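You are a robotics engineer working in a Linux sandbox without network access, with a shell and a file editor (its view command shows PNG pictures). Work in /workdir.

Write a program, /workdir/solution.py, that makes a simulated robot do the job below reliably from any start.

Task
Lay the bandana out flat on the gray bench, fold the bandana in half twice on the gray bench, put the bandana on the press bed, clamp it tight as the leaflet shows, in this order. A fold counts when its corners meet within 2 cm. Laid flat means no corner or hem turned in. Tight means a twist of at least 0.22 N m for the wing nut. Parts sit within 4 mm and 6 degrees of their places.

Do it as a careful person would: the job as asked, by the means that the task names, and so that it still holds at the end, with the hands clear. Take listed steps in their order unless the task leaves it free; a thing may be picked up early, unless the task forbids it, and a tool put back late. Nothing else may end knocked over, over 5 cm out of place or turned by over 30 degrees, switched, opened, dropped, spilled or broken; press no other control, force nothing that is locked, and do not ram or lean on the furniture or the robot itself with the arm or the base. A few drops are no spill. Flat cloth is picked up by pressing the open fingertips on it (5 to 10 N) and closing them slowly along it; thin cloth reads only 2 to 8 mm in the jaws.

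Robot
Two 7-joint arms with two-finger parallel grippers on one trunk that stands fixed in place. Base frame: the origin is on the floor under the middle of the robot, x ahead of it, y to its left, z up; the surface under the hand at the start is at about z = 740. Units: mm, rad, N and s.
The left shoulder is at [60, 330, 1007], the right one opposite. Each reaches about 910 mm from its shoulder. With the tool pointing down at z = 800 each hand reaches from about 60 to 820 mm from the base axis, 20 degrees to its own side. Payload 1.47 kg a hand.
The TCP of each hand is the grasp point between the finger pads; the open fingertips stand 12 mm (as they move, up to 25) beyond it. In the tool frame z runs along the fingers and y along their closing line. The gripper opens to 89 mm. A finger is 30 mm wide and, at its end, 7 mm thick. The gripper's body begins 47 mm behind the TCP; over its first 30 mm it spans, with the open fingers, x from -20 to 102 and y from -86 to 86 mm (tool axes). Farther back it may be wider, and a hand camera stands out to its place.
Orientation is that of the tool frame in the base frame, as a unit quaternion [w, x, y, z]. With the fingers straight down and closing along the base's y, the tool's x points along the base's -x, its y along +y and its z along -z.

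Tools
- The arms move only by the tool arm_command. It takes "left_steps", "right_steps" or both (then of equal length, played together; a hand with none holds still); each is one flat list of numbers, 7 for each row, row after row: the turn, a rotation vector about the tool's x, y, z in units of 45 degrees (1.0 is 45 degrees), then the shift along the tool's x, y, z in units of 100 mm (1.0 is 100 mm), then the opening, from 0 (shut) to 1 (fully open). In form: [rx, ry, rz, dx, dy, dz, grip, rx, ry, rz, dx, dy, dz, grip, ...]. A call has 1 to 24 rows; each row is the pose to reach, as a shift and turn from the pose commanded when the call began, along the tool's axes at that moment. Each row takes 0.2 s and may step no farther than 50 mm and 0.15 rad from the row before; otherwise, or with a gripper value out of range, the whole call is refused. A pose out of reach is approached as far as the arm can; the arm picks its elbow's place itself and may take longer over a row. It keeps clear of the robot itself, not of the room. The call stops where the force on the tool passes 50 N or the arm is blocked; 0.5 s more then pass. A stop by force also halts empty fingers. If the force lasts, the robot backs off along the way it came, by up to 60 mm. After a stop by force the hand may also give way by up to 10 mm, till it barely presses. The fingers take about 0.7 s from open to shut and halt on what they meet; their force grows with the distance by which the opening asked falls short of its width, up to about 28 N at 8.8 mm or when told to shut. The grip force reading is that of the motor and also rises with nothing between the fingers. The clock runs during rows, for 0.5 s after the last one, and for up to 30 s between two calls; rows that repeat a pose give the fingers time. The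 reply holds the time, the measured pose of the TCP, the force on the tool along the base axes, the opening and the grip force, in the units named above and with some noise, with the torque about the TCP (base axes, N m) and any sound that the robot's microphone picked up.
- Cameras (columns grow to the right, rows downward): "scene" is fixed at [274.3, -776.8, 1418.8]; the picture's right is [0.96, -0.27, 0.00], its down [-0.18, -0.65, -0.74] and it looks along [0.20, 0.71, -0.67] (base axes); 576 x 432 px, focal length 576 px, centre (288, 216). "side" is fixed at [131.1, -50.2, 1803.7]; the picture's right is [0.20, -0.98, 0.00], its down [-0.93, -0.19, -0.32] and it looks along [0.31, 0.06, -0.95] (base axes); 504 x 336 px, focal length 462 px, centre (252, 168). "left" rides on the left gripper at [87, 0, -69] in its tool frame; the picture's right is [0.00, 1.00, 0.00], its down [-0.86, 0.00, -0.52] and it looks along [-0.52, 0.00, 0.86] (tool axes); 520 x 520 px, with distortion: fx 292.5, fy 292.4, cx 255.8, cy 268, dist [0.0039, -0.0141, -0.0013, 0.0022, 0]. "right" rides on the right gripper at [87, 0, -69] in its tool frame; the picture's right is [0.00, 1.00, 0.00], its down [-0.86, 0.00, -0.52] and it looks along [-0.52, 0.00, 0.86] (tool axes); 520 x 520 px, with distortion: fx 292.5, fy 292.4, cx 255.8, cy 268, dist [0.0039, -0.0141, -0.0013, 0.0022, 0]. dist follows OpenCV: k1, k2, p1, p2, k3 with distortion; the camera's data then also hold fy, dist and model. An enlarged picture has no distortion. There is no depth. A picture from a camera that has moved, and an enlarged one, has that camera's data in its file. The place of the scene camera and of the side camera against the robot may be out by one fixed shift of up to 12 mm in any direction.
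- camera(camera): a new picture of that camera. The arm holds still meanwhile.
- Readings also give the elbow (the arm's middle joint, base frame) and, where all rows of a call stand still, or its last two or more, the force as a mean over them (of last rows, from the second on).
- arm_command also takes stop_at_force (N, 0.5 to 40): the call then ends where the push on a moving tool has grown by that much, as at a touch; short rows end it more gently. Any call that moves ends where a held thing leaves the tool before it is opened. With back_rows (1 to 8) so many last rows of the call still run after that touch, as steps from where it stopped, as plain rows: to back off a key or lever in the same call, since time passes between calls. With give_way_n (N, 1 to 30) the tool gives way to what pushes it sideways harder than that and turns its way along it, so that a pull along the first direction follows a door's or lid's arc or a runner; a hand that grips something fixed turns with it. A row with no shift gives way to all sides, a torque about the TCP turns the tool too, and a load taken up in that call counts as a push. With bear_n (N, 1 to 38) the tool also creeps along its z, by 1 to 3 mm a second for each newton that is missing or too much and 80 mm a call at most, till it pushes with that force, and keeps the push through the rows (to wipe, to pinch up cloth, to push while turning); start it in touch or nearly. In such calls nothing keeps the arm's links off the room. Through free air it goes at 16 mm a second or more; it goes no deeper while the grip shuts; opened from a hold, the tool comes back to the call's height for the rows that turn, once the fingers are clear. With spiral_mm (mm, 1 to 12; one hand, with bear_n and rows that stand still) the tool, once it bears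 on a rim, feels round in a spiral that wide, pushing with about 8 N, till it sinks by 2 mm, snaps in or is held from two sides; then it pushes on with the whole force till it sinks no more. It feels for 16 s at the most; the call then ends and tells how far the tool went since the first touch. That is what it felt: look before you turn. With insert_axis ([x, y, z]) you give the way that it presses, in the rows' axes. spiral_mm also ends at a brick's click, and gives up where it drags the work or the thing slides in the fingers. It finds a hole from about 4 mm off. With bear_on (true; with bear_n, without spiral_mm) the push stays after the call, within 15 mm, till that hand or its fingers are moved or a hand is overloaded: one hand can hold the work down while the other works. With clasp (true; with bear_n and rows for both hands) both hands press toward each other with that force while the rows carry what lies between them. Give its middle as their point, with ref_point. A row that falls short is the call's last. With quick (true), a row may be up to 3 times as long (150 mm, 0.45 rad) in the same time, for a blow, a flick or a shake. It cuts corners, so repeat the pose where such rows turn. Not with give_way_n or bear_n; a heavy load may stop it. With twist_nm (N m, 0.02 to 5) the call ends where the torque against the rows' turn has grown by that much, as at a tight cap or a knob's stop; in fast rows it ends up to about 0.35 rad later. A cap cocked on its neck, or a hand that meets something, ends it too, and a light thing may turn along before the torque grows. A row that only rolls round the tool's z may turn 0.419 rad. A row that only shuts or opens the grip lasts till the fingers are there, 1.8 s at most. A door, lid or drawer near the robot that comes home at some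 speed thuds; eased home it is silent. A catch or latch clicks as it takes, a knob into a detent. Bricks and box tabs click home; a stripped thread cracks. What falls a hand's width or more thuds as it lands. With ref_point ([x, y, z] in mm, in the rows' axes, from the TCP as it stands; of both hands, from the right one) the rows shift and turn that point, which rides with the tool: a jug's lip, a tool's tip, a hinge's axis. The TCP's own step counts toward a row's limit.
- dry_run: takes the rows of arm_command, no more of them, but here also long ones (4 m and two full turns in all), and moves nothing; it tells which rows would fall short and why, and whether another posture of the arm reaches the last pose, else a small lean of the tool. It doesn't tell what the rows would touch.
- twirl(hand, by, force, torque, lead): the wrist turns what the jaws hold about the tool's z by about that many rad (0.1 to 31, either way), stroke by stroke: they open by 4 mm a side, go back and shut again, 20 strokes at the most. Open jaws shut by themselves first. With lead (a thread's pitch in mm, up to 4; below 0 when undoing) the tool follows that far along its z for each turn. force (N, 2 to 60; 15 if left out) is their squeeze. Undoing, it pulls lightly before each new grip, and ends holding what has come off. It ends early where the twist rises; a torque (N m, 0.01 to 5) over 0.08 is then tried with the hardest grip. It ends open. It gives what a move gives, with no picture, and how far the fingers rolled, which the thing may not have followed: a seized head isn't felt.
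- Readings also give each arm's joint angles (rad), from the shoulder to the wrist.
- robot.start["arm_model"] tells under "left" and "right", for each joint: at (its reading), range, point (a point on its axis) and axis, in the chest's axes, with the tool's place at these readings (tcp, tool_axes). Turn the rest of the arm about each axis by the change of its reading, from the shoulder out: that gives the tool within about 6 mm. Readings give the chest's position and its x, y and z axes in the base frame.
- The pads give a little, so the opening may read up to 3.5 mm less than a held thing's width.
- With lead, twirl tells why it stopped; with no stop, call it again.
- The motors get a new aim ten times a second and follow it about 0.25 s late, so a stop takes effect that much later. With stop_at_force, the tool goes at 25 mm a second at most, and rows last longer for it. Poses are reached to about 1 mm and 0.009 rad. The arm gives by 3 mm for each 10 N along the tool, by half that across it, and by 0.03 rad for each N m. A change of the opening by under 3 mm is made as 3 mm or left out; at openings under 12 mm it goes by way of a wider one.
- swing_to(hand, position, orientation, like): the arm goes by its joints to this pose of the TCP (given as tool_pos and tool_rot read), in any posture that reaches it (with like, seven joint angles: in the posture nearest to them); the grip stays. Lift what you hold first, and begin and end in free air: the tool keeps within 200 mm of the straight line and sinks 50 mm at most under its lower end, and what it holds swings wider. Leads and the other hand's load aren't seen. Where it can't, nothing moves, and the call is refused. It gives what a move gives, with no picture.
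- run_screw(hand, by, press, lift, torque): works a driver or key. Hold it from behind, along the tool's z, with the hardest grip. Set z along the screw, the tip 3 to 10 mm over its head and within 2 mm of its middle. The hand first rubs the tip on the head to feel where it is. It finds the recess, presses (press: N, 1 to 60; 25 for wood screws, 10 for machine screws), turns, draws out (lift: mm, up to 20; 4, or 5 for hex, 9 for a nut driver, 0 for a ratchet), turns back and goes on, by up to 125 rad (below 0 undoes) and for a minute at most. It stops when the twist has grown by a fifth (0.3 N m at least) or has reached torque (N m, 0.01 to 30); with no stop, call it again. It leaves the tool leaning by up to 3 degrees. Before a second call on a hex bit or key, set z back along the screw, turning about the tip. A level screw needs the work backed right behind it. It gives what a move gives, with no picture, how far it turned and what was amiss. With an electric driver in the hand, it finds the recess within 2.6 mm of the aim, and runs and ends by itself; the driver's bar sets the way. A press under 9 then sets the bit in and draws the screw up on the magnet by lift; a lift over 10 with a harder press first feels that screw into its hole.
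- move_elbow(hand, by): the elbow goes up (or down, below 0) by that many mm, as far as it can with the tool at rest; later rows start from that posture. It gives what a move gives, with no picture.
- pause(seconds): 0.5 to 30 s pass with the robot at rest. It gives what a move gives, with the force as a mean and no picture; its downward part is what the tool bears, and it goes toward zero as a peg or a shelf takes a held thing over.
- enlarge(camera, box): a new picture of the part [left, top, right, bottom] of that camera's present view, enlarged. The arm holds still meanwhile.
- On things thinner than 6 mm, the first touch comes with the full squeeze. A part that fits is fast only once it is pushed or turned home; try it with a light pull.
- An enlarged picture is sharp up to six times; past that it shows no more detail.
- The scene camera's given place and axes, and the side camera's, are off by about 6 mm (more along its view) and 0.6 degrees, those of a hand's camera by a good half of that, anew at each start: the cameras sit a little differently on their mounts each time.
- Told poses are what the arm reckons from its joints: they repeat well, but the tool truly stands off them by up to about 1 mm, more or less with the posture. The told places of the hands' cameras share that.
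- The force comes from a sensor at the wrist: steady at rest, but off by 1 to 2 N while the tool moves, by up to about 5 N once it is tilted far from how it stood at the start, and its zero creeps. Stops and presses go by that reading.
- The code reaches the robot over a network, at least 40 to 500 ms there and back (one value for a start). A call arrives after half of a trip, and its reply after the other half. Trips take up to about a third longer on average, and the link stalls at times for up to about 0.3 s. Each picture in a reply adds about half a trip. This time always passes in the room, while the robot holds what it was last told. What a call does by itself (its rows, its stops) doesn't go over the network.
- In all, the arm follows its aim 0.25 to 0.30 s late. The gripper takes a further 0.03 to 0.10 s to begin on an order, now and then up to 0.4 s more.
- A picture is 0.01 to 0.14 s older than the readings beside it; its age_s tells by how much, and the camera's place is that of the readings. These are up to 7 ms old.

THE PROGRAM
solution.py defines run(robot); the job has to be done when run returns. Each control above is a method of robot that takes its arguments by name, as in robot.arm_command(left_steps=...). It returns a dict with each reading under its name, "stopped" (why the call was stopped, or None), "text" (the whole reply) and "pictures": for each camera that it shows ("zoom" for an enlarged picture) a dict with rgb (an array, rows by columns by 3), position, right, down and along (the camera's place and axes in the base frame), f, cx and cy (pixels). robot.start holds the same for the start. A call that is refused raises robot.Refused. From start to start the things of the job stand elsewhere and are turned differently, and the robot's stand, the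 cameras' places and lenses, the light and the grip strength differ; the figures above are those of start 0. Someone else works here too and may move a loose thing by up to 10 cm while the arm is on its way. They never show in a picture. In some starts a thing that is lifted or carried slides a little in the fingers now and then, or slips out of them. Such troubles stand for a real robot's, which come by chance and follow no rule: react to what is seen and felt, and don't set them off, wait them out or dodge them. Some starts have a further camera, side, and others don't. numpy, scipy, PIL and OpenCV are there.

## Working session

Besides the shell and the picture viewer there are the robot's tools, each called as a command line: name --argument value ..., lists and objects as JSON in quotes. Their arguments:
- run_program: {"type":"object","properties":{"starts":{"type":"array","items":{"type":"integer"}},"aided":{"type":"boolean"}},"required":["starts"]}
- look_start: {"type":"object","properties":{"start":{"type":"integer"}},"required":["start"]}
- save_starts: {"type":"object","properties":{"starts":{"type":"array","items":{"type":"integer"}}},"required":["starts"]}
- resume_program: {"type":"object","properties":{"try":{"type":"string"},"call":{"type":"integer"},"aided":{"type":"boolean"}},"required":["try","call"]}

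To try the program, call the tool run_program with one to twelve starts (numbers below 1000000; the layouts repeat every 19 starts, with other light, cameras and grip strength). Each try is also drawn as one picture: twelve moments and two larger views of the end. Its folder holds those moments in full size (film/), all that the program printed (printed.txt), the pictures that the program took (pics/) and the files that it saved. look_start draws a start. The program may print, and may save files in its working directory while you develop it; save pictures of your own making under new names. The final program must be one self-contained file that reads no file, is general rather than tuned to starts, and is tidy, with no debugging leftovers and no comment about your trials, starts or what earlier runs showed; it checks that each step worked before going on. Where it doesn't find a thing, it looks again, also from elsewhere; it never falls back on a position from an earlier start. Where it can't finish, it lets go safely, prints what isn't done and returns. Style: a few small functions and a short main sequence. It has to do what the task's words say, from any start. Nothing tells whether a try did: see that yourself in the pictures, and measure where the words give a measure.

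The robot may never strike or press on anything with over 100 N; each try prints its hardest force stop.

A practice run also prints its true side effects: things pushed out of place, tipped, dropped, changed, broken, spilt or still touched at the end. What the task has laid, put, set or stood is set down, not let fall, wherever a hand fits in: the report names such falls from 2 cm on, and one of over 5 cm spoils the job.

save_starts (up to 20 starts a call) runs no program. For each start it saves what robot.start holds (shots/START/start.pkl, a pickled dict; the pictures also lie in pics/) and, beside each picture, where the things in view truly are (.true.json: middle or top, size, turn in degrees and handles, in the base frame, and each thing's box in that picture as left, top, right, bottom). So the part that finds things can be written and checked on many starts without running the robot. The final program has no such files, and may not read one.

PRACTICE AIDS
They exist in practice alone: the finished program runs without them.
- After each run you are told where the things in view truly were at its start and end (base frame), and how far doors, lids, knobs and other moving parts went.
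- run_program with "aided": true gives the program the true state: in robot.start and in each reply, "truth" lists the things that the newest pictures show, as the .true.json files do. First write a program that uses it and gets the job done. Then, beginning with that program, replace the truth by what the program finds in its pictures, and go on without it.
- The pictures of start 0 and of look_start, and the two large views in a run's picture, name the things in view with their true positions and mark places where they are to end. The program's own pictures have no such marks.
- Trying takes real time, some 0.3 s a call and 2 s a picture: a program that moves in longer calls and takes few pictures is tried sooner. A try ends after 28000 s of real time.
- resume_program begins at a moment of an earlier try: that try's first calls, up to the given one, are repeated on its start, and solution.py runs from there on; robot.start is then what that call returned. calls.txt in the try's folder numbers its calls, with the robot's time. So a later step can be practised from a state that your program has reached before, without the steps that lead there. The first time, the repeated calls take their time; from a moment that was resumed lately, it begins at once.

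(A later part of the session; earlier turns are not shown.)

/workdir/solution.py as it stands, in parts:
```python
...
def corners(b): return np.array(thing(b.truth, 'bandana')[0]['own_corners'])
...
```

View /workdir/v/a.png

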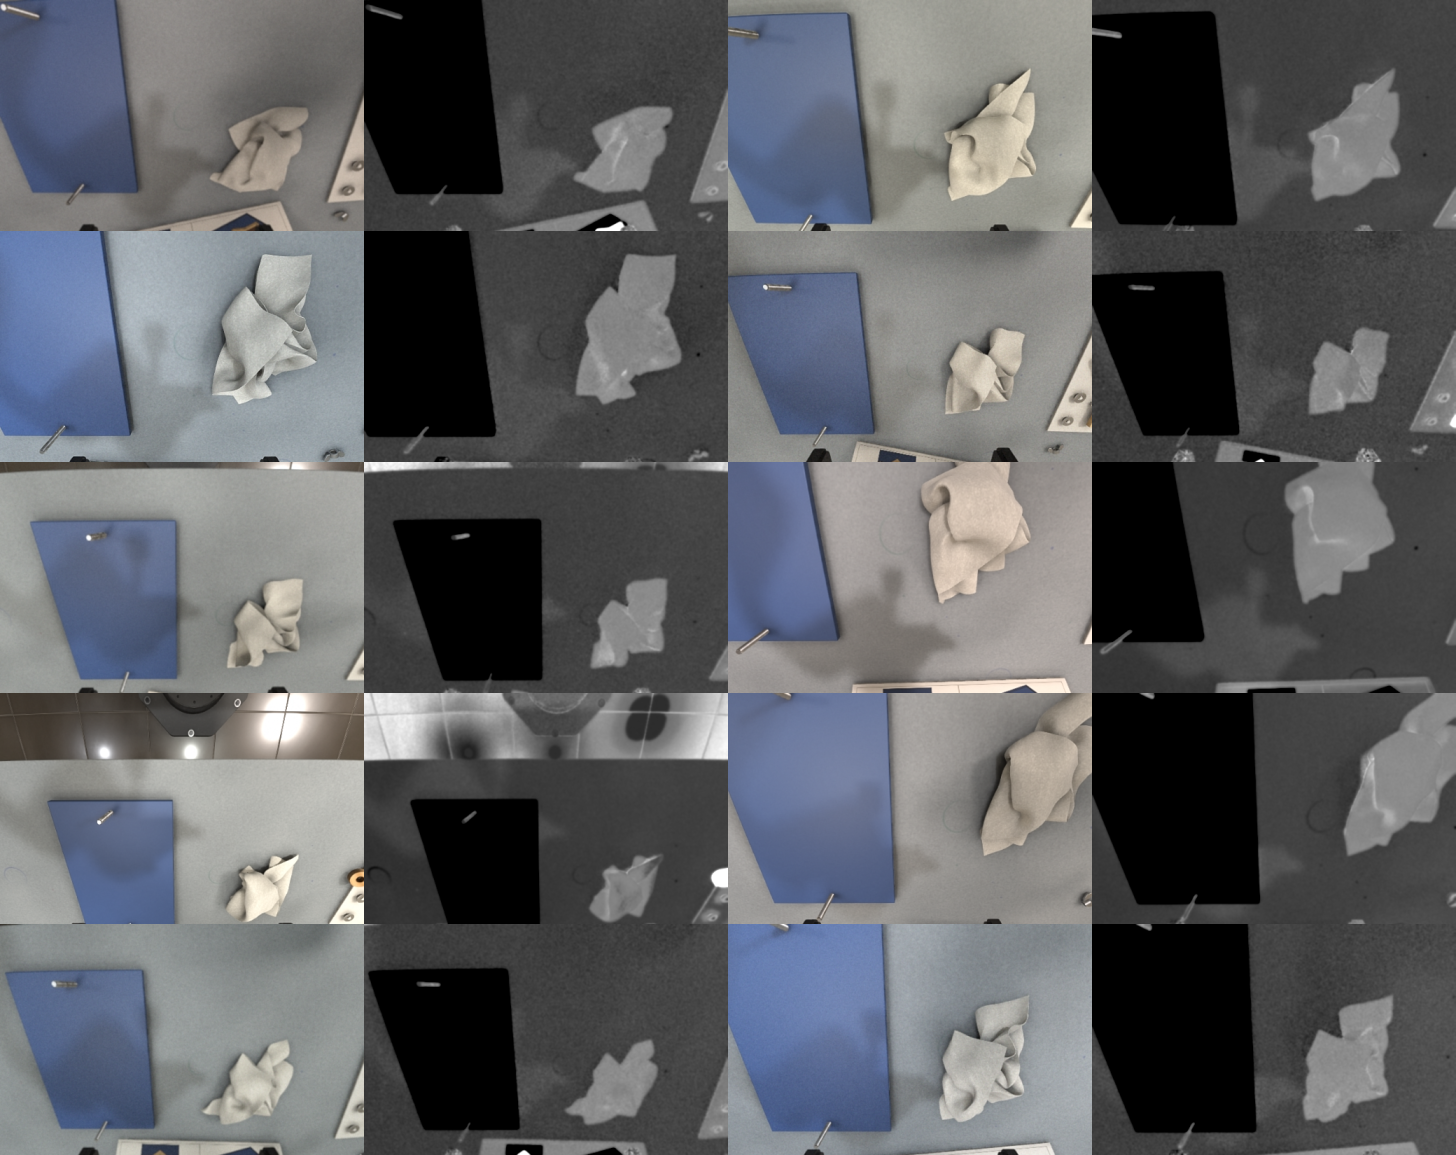

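```bash
cd /workdir; mkdir -p src; cat > src/a_base.py <<'E'
import cv2
import numpy as np
from scipy.spatial.transform import Rotation

BENCH = 740.0
TIP = 25.0                      # shut fingertips beyond the TCP
WIDE = 89.0
HANDS = ('left', 'right')
SIDE = {'left': 1, 'right': -1}
UP = np.array([0.0, 0.0, 1.0])
LENS = np.array([87.0, 0.0, -69.0])


class Trouble(Exception):
    """A step did not work out."""


# ---------------------------------------------------------------- geometry

def norm(v):
    return float(np.linalg.norm(v))


def unit(v):
    return np.asarray(v, float) / max(norm(v), 1e-9)


def heading(v):
    return float(np.degrees(np.arctan2(v[1], v[0])))


def way(deg):
    return np.array([np.cos(np.radians(deg)), np.sin(np.radians(deg))])


def nearest(angle, ref, period=180):
    return ref + (angle - ref + period / 2) % period - period / 2


def pose(xy, z, yaw, grip, tilt=0.0, roll=0.0):
    """Yaw 0 has the camera toward the robot; tilt below 0 raises the camera; grip in mm."""
    return np.array([xy[0], xy[1], z, yaw, tilt, roll, grip], float)


def axes(p):
    return Rotation.from_euler('ZYX', [p[3], -p[4], p[5]], degrees=True).as_matrix() @ np.diag([-1.0, 1.0, -1.0])


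def but(p, dz=0.0, **values):
    p = np.array(p, float)
    for name, value in values.items():
        p[{'xy': slice(0, 2), 'xyz': slice(0, 3), 'z': 2, 'yaw': 3, 'tilt': 4, 'roll': 5, 'grip': 6}[name]] = value
    p[2] += dz
    return p


def view_pose(xy, height, yaw, grip=WIDE, tilt=-13.0):
    """The pose whose camera stands that high over a point of the bench."""
    p = pose(xy, BENCH + height, yaw, grip, tilt)
    p[:3] -= axes(p) @ LENS
    return p


# ---------------------------------------------------------------- the arms

class Chain:
    """Kinematics of one arm."""

    def __init__(self, model, chest):
        self.at, self.range = np.array(model['at']), np.array(model['range'])
        self.points, self.tcp = np.array(model['point']) + chest, np.array(model['tcp']) + chest
        self.axes = np.array([unit(a) for a in model['axis']])
        self.tool = Rotation.from_matrix(np.array(model['tool_axes']).T).as_matrix()

    def forward(self, q):
        rot, shift, points, axs = np.eye(3), np.zeros(3), [], []
        for axis, point, angle in zip(self.axes, self.points, q - self.at):
            points.append(rot @ point + shift)
            axs.append(rot @ axis)
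            step = cv2.Rodrigues(axis * angle)[0]
            shift, rot = shift + rot @ (point - step @ point), rot @ step
        return rot @ self.tcp + shift, rot @ self.tool, np.array(points), np.array(axs)

    def posture(self, p):
        """Joint angles with the elbow up for a pose, or None."""
        goal, weight = axes(p), np.array([1, 1, 0.05, 1, 1, 1, 1])
        q = np.array([np.radians(heading(p[:3] - 250 * goal[:, 2] - self.points[0])) * self.axes[0][2], 0.3, 0, 2, 0, 0.85, 0])
        _, rot, _, axs = self.forward(q)
        q[6] = cv2.Rodrigues(goal @ rot.T)[0].ravel() @ axs[6]
        for _ in range(30):
            pos, rot, points, axs = self.forward(q)
            error = np.r_[(p[:3] - pos) / 300, cv2.Rodrigues(goal @ rot.T)[0].ravel()]
            if norm(error) < 2e-3:
                return q
            jac = np.vstack([np.cross(axs, pos - points).T / 300, axs.T]) * weight
            dq = weight * (jac.T @ np.linalg.solve(jac @ jac.T + 1e-3 * np.eye(6), error))
            q = q + dq * min(1, 0.5 / abs(dq).max())
            q[6] = nearest(q[6], 0, 2 * np.pi)
            q[:6] = np.clip(q[:6], self.range[:6, 0] + 0.05, self.range[:6, 1] - 0.05)
        return None


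class Arms:
    """Moves the hands through poses and keeps their readings."""

    def __init__(self, robot):
        self.robot = robot
        chest = np.array(robot.start['chest position'])
        self.chain = {h: Chain(robot.start['arm_model'][h], chest) for h in HANDS}
        self.at = {h: pose((0, 0), 0, 180 * SIDE[h], WIDE) for h in HANDS}
        self.rot, self.width, self.force, self.torque = {}, {}, {}, {}
        self.take(robot.start)

    def take(self, reply):
        for h in HANDS:
            w, x, y, z = reply[h + '_tool_rot']
            self.rot[h] = Rotation.from_quat([x, y, z, w]).as_matrix()
            yaw, pitch, roll = Rotation.from_matrix(self.rot[h] @ np.diag([-1.0, 1.0, -1.0])).as_euler('ZYX', degrees=True)
            self.at[h] = but(self.at[h], xyz=reply[h + '_tool_pos'], yaw=nearest(yaw, self.at[h][3], 360), tilt=-pitch, roll=roll)
            self.width[h] = reply[h + '_width']
            self.force[h], self.torque[h] = np.array(reply[h + '_wrist_force']), np.array(reply[h + '_torque'])
        self.reply = reply
        return reply

    def row(self, h, p):
        turn = Rotation.from_matrix(self.rot[h].T @ axes(p)).as_rotvec() / (np.pi / 4)
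        return [*map(float, turn), *map(float, self.rot[h].T @ (p[:3] - self.at[h][:3]) / 100), float(np.clip(p[6] / WIDE, 0, 1))]

    def play(self, rows, **options):
        """Runs rows, each a dict of poses by hand; tells whether they all ran."""
        while rows:
            count = next((i for i, row in enumerate(rows[:24]) if any(abs(p[3] - self.at[h][3]) > 165 for h, p in row.items())), 24)
            part, rows = rows[:count], rows[count:]
            steps = {h + '_steps': [v for row in part for v in self.row(h, row[h])] for h in part[0]}
            reply = self.robot.arm_command(**steps, **options)
            for h, p in part[-1].items():
                self.at[h] = p.copy()
            self.take(reply)
            if reply['stopped']:
                return False
            if 'bear_n' not in options and any(norm(self.at[h][:3] - p[:3]) > 15 or abs(self.at[h][3] - p[3]) > 8 for h, p in part[-1].items()):
                raise Trouble('a hand fell short of its goal')
        return True

    def travel(self, *legs, step=40.0, turn=7.5, **options):
        """Moves along straight legs, each a dict of poses by hand."""
        now, rows = {h: self.at[h] for leg in legs for h in leg}, []
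        for leg in legs:
            goal = {**now, **leg}
            count = int(np.ceil(max(1, *(max(norm((goal[h] - p)[:3]) / step, abs(goal[h] - p)[3:6].sum() / turn) for h, p in now.items()))))
            rows += [{h: but(p + (goal[h] - p) * i / count, grip=goal[h][6]) for h, p in now.items()} for i in range(1, count + 1)]
            now = goal
        return self.play(rows, **options)

    def go(self, h, *poses, **options):
        return self.travel(*({h: p} for p in poses), **options)

    def swing(self, h, p):
        """Goes by the joints to a pose, in the posture with the elbow up."""
        x, y, z, w = map(float, Rotation.from_matrix(axes(p)).as_quat())
        like = self.chain[h].posture(p)
        if like is None:
            raise Trouble('a pose is out of reach')
        reply = self.robot.swing_to(hand=h, position=list(map(float, p[:3])), orientation=[w, x, y, z], like=list(map(float, like)))
        self.at[h] = but(p, grip=self.at[h][6])
        self.take(reply)

    def yaw_range(self, h, xy):
        middle = heading(np.asarray(xy)[:2] - self.chain[h].points[0][:2]) + 180 * SIDE[h]
        return middle - 160, middle + 160

    def picture(self, h, box=(0, 0, 520, 520)):
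        return Picture(self.robot.enlarge(camera=h, box=[int(v) for v in box])['pictures']['zoom'])

    def close_up(self, h, points):
        """An enlarged picture that takes in these points."""
        seen = (np.asarray(points) - self.at[h][:3]) @ self.rot[h] - LENS
        pixels = 292 * np.c_[seen[:, 1], seen @ [-0.856, 0, -0.517]] / (seen @ [-0.517, 0, 0.856])[:, None] + [256, 268]
        half = np.clip(np.ptp(pixels, axis=0).max() / 2 + 6, 44, 260)
        middle = np.clip((pixels.min(0) + pixels.max(0)) / 2, half, 520 - half)
        return self.picture(h, np.r_[middle - half, middle + half])


# ---------------------------------------------------------------- pictures

class Picture:
    """A picture with its camera's place."""

    def __init__(self, data):
        self.rgb, self.place = data['rgb'], np.array(data['position'], float)
        self.rot = np.array([data['right'], data['down'], data['along']], float)
        self.lens = np.array([[data['f'], 0, data['cx'] - 0.5], [0, data['f'], data['cy'] - 0.5], [0, 0, 1]])

    def pixel(self, points):
        seen = (np.asarray(points) - self.place) @ (self.lens @ self.rot).T
        return seen[..., :2] / seen[..., 2:]

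    def ray(self, pixel):
        return unit(np.linalg.solve(self.lens @ self.rot, [pixel[0], pixel[1], 1.0]))

    def on_level(self, pixel, z):
        ray = self.ray(pixel)
        return (self.place + ray * (z - self.place[2]) / ray[2])[:2]


class Plan:
    """A picture redrawn to scale on a level plane; columns run along x, rows along y."""

    def __init__(self, picture, middle, half, z=BENCH, scale=1.0):
        self.picture, self.z, self.scale = picture, z, scale
        self.origin = np.asarray(middle, float)[:2] - half
        size = np.int32(np.ones(2) * half * 2 * scale)
        warp = picture.lens @ picture.rot @ np.c_[np.eye(3)[:, :2] / scale, np.r_[self.origin, z] - picture.place]
        flags = cv2.INTER_CUBIC | cv2.WARP_INVERSE_MAP
        self.rgb = cv2.warpPerspective(picture.rgb, warp, tuple(size), flags=flags).astype(np.float32)
        self.seen = cv2.warpPerspective(np.ones(picture.rgb.shape[:2], np.uint8), warp, tuple(size), flags=cv2.WARP_INVERSE_MAP) > 0
        smooth = cv2.GaussianBlur(self.rgb, (0, 0), 1.0) + 3
        self.warmth, self.light = np.log(smooth[..., 0] / smooth[..., 2]), smooth.mean(axis=2)
        self.grid = self.xy(np.stack(np.meshgrid(np.arange(size[0]), np.arange(size[1])), axis=-1))

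    def xy(self, pixels):
        return np.asarray(pixels, float) / self.scale + self.origin

    def index(self, xy):
        cols, rows = np.int32(np.round((np.asarray(xy)[..., :2] - self.origin) * self.scale)).T
        return np.clip(rows, 0, self.seen.shape[0] - 1), np.clip(cols, 0, self.seen.shape[1] - 1)

    def outlines(self, mask):
        found = cv2.findContours(mask.astype(np.uint8), cv2.RETR_EXTERNAL, cv2.CHAIN_APPROX_NONE)[0]
        return sorted((self.xy(c[:, 0]) for c in found), key=area, reverse=True)

    def fill(self, outline):
        return cv2.fillPoly(np.zeros(self.seen.shape, np.uint8), [np.int32(np.round((outline - self.origin) * self.scale))], 1) > 0


def area(outline):
    return cv2.contourArea(np.float32(outline))


def morph(mask, kind, size):
    return cv2.morphologyEx(mask.astype(np.uint8), kind, cv2.getStructuringElement(cv2.MORPH_ELLIPSE, (size, size))) > 0


def box_of(outline):
    """Middle, length, width and heading of the smallest box round an outline."""
    middle, (a, b), angle = cv2.minAreaRect(np.float32(outline))
    return np.array(middle), max(a, b), min(a, b), angle if a >= b else angle + 90
E
cat > src/z_debug.py <<'E'

# ---- debug layer
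import time as _t, pickle as _pk, traceback as _tb
np.set_printoptions(precision=1, suppress=True, linewidth=200)
def log(*a):
    with open('log.txt', 'a') as f: print(*a, file=f)
class Spy:
    def __init__(s, r): s.r = r; s.start = r.start; s.Refused = r.Refused; s.n = 0; s.truth = r.start.get('truth') or []; s.t0 = _t.time()
    def __getattr__(s, name):
        def call(**kw):
            try: r = getattr(s.r, name)(**kw)
            except s.r.Refused as e:
                log('REFUSED', name, e); raise
            s.n += 1
            hs = [h for h in HANDS if h + '_steps' in kw or kw.get('hand') == h]
            if r.get('pictures'):
                s.truth = r.get('truth') or []
                p = list(r['pictures'].values())[0]
                ok, jpg = cv2.imencode('.png', p['rgb'])
                _pk.dump(({**p, 'rgb': None}, s.truth, kw, jpg.tobytes() if False else None), open('p%03d.pkl' % s.n, 'wb'))
                cv2.imwrite('p%03d.png' % s.n, p['rgb'][..., ::-1])
                c = s.thing('bandana')
                log(s.n, 'pic', kw['camera'][0], *([np.int32(c[0]['own_corners']).tolist(), c[0]['lies_open'], c[0]['top_z']] if c and DEBUG_CLOTH else []))
            elif 'clock' in r:
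                extra = [l for l in r['text'].split('\n') if not l.startswith(('left_', 'right_', 'chest', 'clock', 'left joints', 'right joints'))]
                opt = {k: v for k, v in kw.items() if k not in ('left_steps', 'right_steps', 'position', 'orientation', 'like', 'hand')}
                log(s.n, name[:5], r['clock'], '%ds' % (_t.time() - s.t0), opt or '', *[f"{h[0]}{r[h+'_tool_pos']} F{r[h+'_wrist_force']} T{r[h+'_torque'][2]} w{r[h+'_width']} q{np.round(r[h+'_joint angles'],1)[[2,6]]}" for h in hs], ' | '.join(extra)[:200])
            return r
        return call
    def thing(s, name): return [t for t in s.truth if t['name'] == name]
DEBUG_CLOTH = True
def dump(name, img): cv2.imwrite(name + '.png', np.clip(img, 0, 255).astype(np.uint8)[..., ::-1])
E
cat > src/c_cloth.py <<'E'


# ---------------------------------------------------------------- seeing the cloth

CLOTH = 305.0


def find_press(arms):
    for spot in ((480, -235), (480, 0), (400, -450)):
        arms.go('right', view_pose(spot, 480, -180))
        plan = Plan(arms.picture('right'), spot, 420, BENCH + 16)
        for outline in plan.outlines(morph(plan.seen & (plan.warmth < -0.35) & (plan.light > 25), cv2.MORPH_OPEN, 5)):
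            middle, length, width, angle = box_of(outline)
            if abs(length - 320) < 25 and abs(width - 230) < 25:
                return middle, nearest(angle, 0)
    raise Trouble('the press is not to be seen')


def cloth_mask(plan, bench):
    return morph(plan.seen & (plan.warmth > bench[0] + 0.075) & (plan.light > 0.55 * bench[1]), cv2.MORPH_OPEN, 3)


class Yard:
    """The free part of the bench beside the press, where the cloth is worked."""

    def __init__(self, arms, press):
        self.arms, self.press = arms, press
        self.middle = np.array([np.clip(press[0] - 10, 440, 490), press[1] + 315])
        self.taken = None

    def rest(self, h):
        return pose(self.middle + [-60, 330 * SIDE[h]], 1000, 270 * SIDE[h], WIDE)

    def look(self):
        """The cloth's outline."""
        arms = self.arms
        arms.travel({'left': view_pose(self.middle, 520, 180), 'right': self.rest('right')})
        plan = Plan(arms.picture('left'), self.middle, 320)
        inner = (abs(plan.grid - self.middle) < 195).all(axis=2) & plan.seen
        low = np.percentile(plan.warmth[inner], 15)
        bare = inner & (abs(plan.warmth - low) < 0.05)
        bench = np.median(plan.warmth[bare]), np.median(plan.light[bare])
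        mask = cloth_mask(plan, bench)
        if self.taken is None:
            outline = max(plan.outlines(mask), key=lambda o: (plan.fill(o) & inner).sum())
            self.taken = morph(morph(mask & ~plan.fill(outline), cv2.MORPH_CLOSE, 15), cv2.MORPH_DILATE, 9)
        outline = max(plan.outlines(mask & ~self.taken), key=lambda o: (plan.fill(o) & inner).sum())
        near = morph(plan.fill(outline), cv2.MORPH_DILATE, 17) & ~self.taken
        plan = Plan(arms.close_up('left', np.c_[outline, np.full(len(outline), BENCH)]), self.middle, 320)
        bare = inner & plan.seen & ~near & ~self.taken
        bench = np.median(plan.warmth[bare]), np.median(plan.light[bare])
        self.plan = plan
        return even(plan.outlines(cloth_mask(plan, bench) & near)[0])


def even(outline):
    """An outline smoothed, anticlockwise, with a point every millimetre."""
    if cv2.contourArea(np.float32(outline), True) < 0:
        outline = outline[::-1]
    ring = np.mean([np.roll(outline, k, axis=0) for k in range(-2, 3)], axis=0)
    ring = np.vstack([ring, ring[:1]])
    run = np.r_[0, np.cumsum(np.linalg.norm(np.diff(ring, axis=0), axis=1))]
    return np.stack([np.interp(np.arange(0, run[-1]), run, ring[:, k]) for k in (0, 1)], axis=1)


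class Corner:
    """A pointed place of an outline, rated by how much it looks like one of the cloth's own corners."""

    def __init__(self, outline, i):
        arms = [outline[(i + s * np.arange(len(outline) // 2)) % len(outline)] for s in (1, -1)]
        self.edges = [unit(a[18:26].mean(0) - a[4:10].mean(0)) for a in arms]
        bases = [a[4:26].mean(0) for a in arms]
        self.angle = np.degrees(np.arccos(np.clip(self.edges[0] @ self.edges[1], -1, 1)))
        self.inward = unit(self.edges[0] + self.edges[1])
        self.xy = outline[i]
        try:
            tip = bases[0] + self.edges[0] * np.linalg.solve(np.c_[self.edges[0], -self.edges[1]], bases[1] - bases[0])[0]
        except np.linalg.LinAlgError:
            tip = self.xy - 50 * self.inward
        self.blunt = norm(tip - self.xy) * np.sin(np.radians(self.angle / 2))
        self.straight = [straight_length(a) for a in arms]
        self.score = (1.0 - max(0, self.blunt - 2) / 3 - max(0, self.angle - 98) / 20 - max(0, 80 - self.angle) / 90
                      + min(min(self.straight), 80) / 100 + min(max(self.straight), 150) / 300)


def straight_length(points):
    for n in range(15, len(points), 5):
        part = points[4:n] - points[4]
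        along = unit(part[-1])
        if abs(part @ [along[1], -along[0]]).max() > 1.5 + 0.025 * n:
            return n - 5
    return len(points)


def corners_of(outline):
    ahead, back = np.roll(outline, -12, axis=0) - outline, outline - np.roll(outline, 12, axis=0)
    bend = np.degrees(np.arctan2(back[:, 0] * ahead[:, 1] - back[:, 1] * ahead[:, 0], (back * ahead).sum(1)))
    peak = np.max([np.roll(bend, k) for k in range(-12, 13)], axis=0)
    return sorted((Corner(outline, i) for i in np.flatnonzero((bend == peak) & (bend > 42))), key=lambda c: -c.score)


# ---------------------------------------------------------------- handling the cloth

def free_yaw(arms, h, xy, direction, away):
    """A yaw along a direction that the wrist can take, with the camera best turned away."""
    low, high = arms.yaw_range(h, xy)
    options = [y for y in nearest(direction, (low + high) / 2) + np.array([-180, 0, 180]) if low < y < high]
    return max(options, key=lambda y: -way(y) @ away)


def pinch(arms, goals):
    """Presses open fingertips on the cloth and shuts them along it."""
    high = {h: but(p, z=max(arms.at[h][2], 900)) for h, p in goals.items()}
    arms.travel(high, {h: but(p, z=BENCH + TIP + 2) for h, p in goals.items()})
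    arms.play([{h: but(arms.at[h], grip=p[6] * k) for h, p in goals.items()} for k in (1, 0.75, 0.5, 0.25, 0)], bear_n=6)


def let_go(arms, hands, grip=30.0):
    opened = {h: but(arms.at[h], grip=grip) for h in hands}
    arms.travel(opened, opened, opened, {h: but(p, dz=120) for h, p in opened.items()})


def drag_out(yard, corner):
    """Hangs the cloth from one corner and lays it out lengthwise."""
    arms, h = yard.arms, 'left'
    arms.travel({'right': yard.rest('right')})
    xy = corner.xy + 20 * corner.inward
    pinch(arms, {h: pose(xy, 0, free_yaw(arms, h, xy, heading(corner.inward), np.array([0, 1])), 34)})
    start, end = yard.middle + [-135, -150], yard.middle + [135, 140]
    yaw = nearest(heading(end - start), 180)
    top = pose(start, BENCH + TIP + 420, yaw, 0)
    arms.go(h, but(arms.at[h], dz=60), top, step=45)
    arms.go(h, but(top, dz=-30), pose(end, BENCH + TIP + 8, yaw, 0), step=35)
    let_go(arms, [h])


def spread(yard, first, second):
    """Takes two corners, pulls the cloth taut between them and lays it down; returns their span."""
    arms = yard.arms
    if (first.xy - second.xy) @ [0.3, 1] < 0:
        first, second = second, first
    line = unit(first.xy - second.xy)
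    goals = {}
    for h, c in zip(HANDS, (first, second)):
        hem = max(c.edges, key=lambda e: -SIDE[h] * e @ line)
        ridge = hem if -SIDE[h] * hem @ line > 0.9 and c.angle > 70 else c.inward
        xy = c.xy + (24 if c.angle > 70 else 20) * c.inward
        goals[h] = pose(xy, 0, free_yaw(arms, h, xy, heading(ridge), SIDE[h] * line), 34)
    pinch(arms, goals)
    span = min(norm(arms.at['left'][:2] - arms.at['right'][:2]), 250)

    def held(span, back, height, skew=0.0):
        across, behind = way(90 - skew), way(-skew)
        yaws = {h: nearest(90, 270 * SIDE[h] if flip[h] else 90 * SIDE[h]) - skew for h in HANDS}
        return {h: pose(yard.middle + back * behind + SIDE[h] * span / 2 * across, BENCH + TIP + height, yaws[h], 0) for h in HANDS}

    flip = {h: True for h in HANDS}
    arms.travel({h: but(arms.at[h], dz=50) for h in HANDS}, held(span, 100, 345))
    arms.travel(held(440, 100, 345), stop_at_force=1.5)
    span = norm(arms.at['left'][:2] - arms.at['right'][:2]) - 4
    log('span', span)
    arms.picture('left')
    arms.travel(*[held(span - 10, 100 + b, 345 + z) for b, z in ((60, 40), (-40, 0), (60, 40), (-40, 0), (0, 0), (0, 0))], step=140, quick=True)
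    arms.picture('left')
    skew = np.degrees(np.arccos(min(1, 290 / span)))
    end = -min(150, np.sqrt(max(0, 205 ** 2 - span ** 2 / 4)))
    drop = min(290, 205 - 0.6 * end)
    arms.travel(held(span, end + drop + 45, drop + 25, skew), held(span, end + drop + 45, drop + 25, skew), held(span, end + drop - 30, drop - 25, skew),
                held(span, end + 25, 10, skew), held(span, end, 4, skew), step=30)
    let_go(arms, HANDS)
    return span


def is_flat(outline):
    _, length, width, _ = box_of(outline)
    log('box %.0f %.0f area %.3f' % (length, width, area(outline) / CLOTH ** 2))
    return area(outline) > 0.96 * CLOTH ** 2


def lay_flat(yard):
    for attempt in range(4):
        outline = yard.look()
        found = corners_of(outline)
        show_cloth(yard, outline, found)
        if is_flat(outline):
            return outline
        pairs = [(a, b) for i, a in enumerate(found) for b in found[:i] if norm(a.xy - b.xy) > 190 and min(a.score, b.score) > 0.3]
        try:
            if pairs:
                spread(yard, *max(pairs, key=lambda p: p[0].score + p[1].score - (norm(p[0].xy - p[1].xy) > CLOTH + 15)))
            else:
                drag_out(yard, found[0])
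        except Trouble as t:
            log('TROUBLE', t)
            let_go(yard.arms, HANDS)
    outline = yard.look(); show_cloth(yard, outline, corners_of(outline)); is_flat(outline)
E
cat >> src/z_debug.py <<'E'
def show_cloth(yard, outline, found=(), tag='c'):
    plan, spy = yard.plan, yard.arms.robot
    im = np.ascontiguousarray(plan.rgb.clip(0, 255).astype(np.uint8)); px = lambda p: tuple(np.int32(np.round((np.array(p[:2]) - plan.origin) * plan.scale)).tolist())
    for p in outline[::3]: cv2.circle(im, px(p), 0, (0, 0, 255), -1)
    for c in found:
        cv2.circle(im, px(c.xy), 5, (0, 255, 0), 1); cv2.putText(im, '%.1f' % c.score, px(c.xy - 22 * c.inward - [12, -4]), 0, 0.6, (0, 255, 0), 2)
    t = spy.thing('bandana')
    for k, p in enumerate(t[0]['own_corners'] if t else []):
        q = plan.picture.on_level(plan.picture.pixel(p), plan.z)
        cv2.circle(im, px(q), 3, (255, 0, 0), -1); cv2.putText(im, str(k), px(q + [5, 5]), 0, 0.5, (255, 0, 0), 1)
    dump('%s%03d' % (tag, spy.n), im[70:-70, 70:-70])
    _pk.dump((outline, t), open('%s%03d.pkl' % (tag, spy.n), 'wb'))
E
cat > e.py <<'E'
def run(robot):
    arms = Arms(Spy(robot))
    for h in HANDS: arms.swing(h, pose((420, 300 * SIDE[h]), 1080, 180 * SIDE[h], WIDE))
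    press, ang = find_press(arms); log('press', press, ang, arms.robot.thing('press bed'))
    yard = Yard(arms, press)
    lay_flat(yard)
E
cat > mk.sh <<'E'
cd /workdir; cat src/*.py ${1:-e.py} > solution.py; python3 -m py_compile solution.py && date
E
chmod +x mk.sh; ./mk.sh
```

```text
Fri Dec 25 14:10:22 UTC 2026
```

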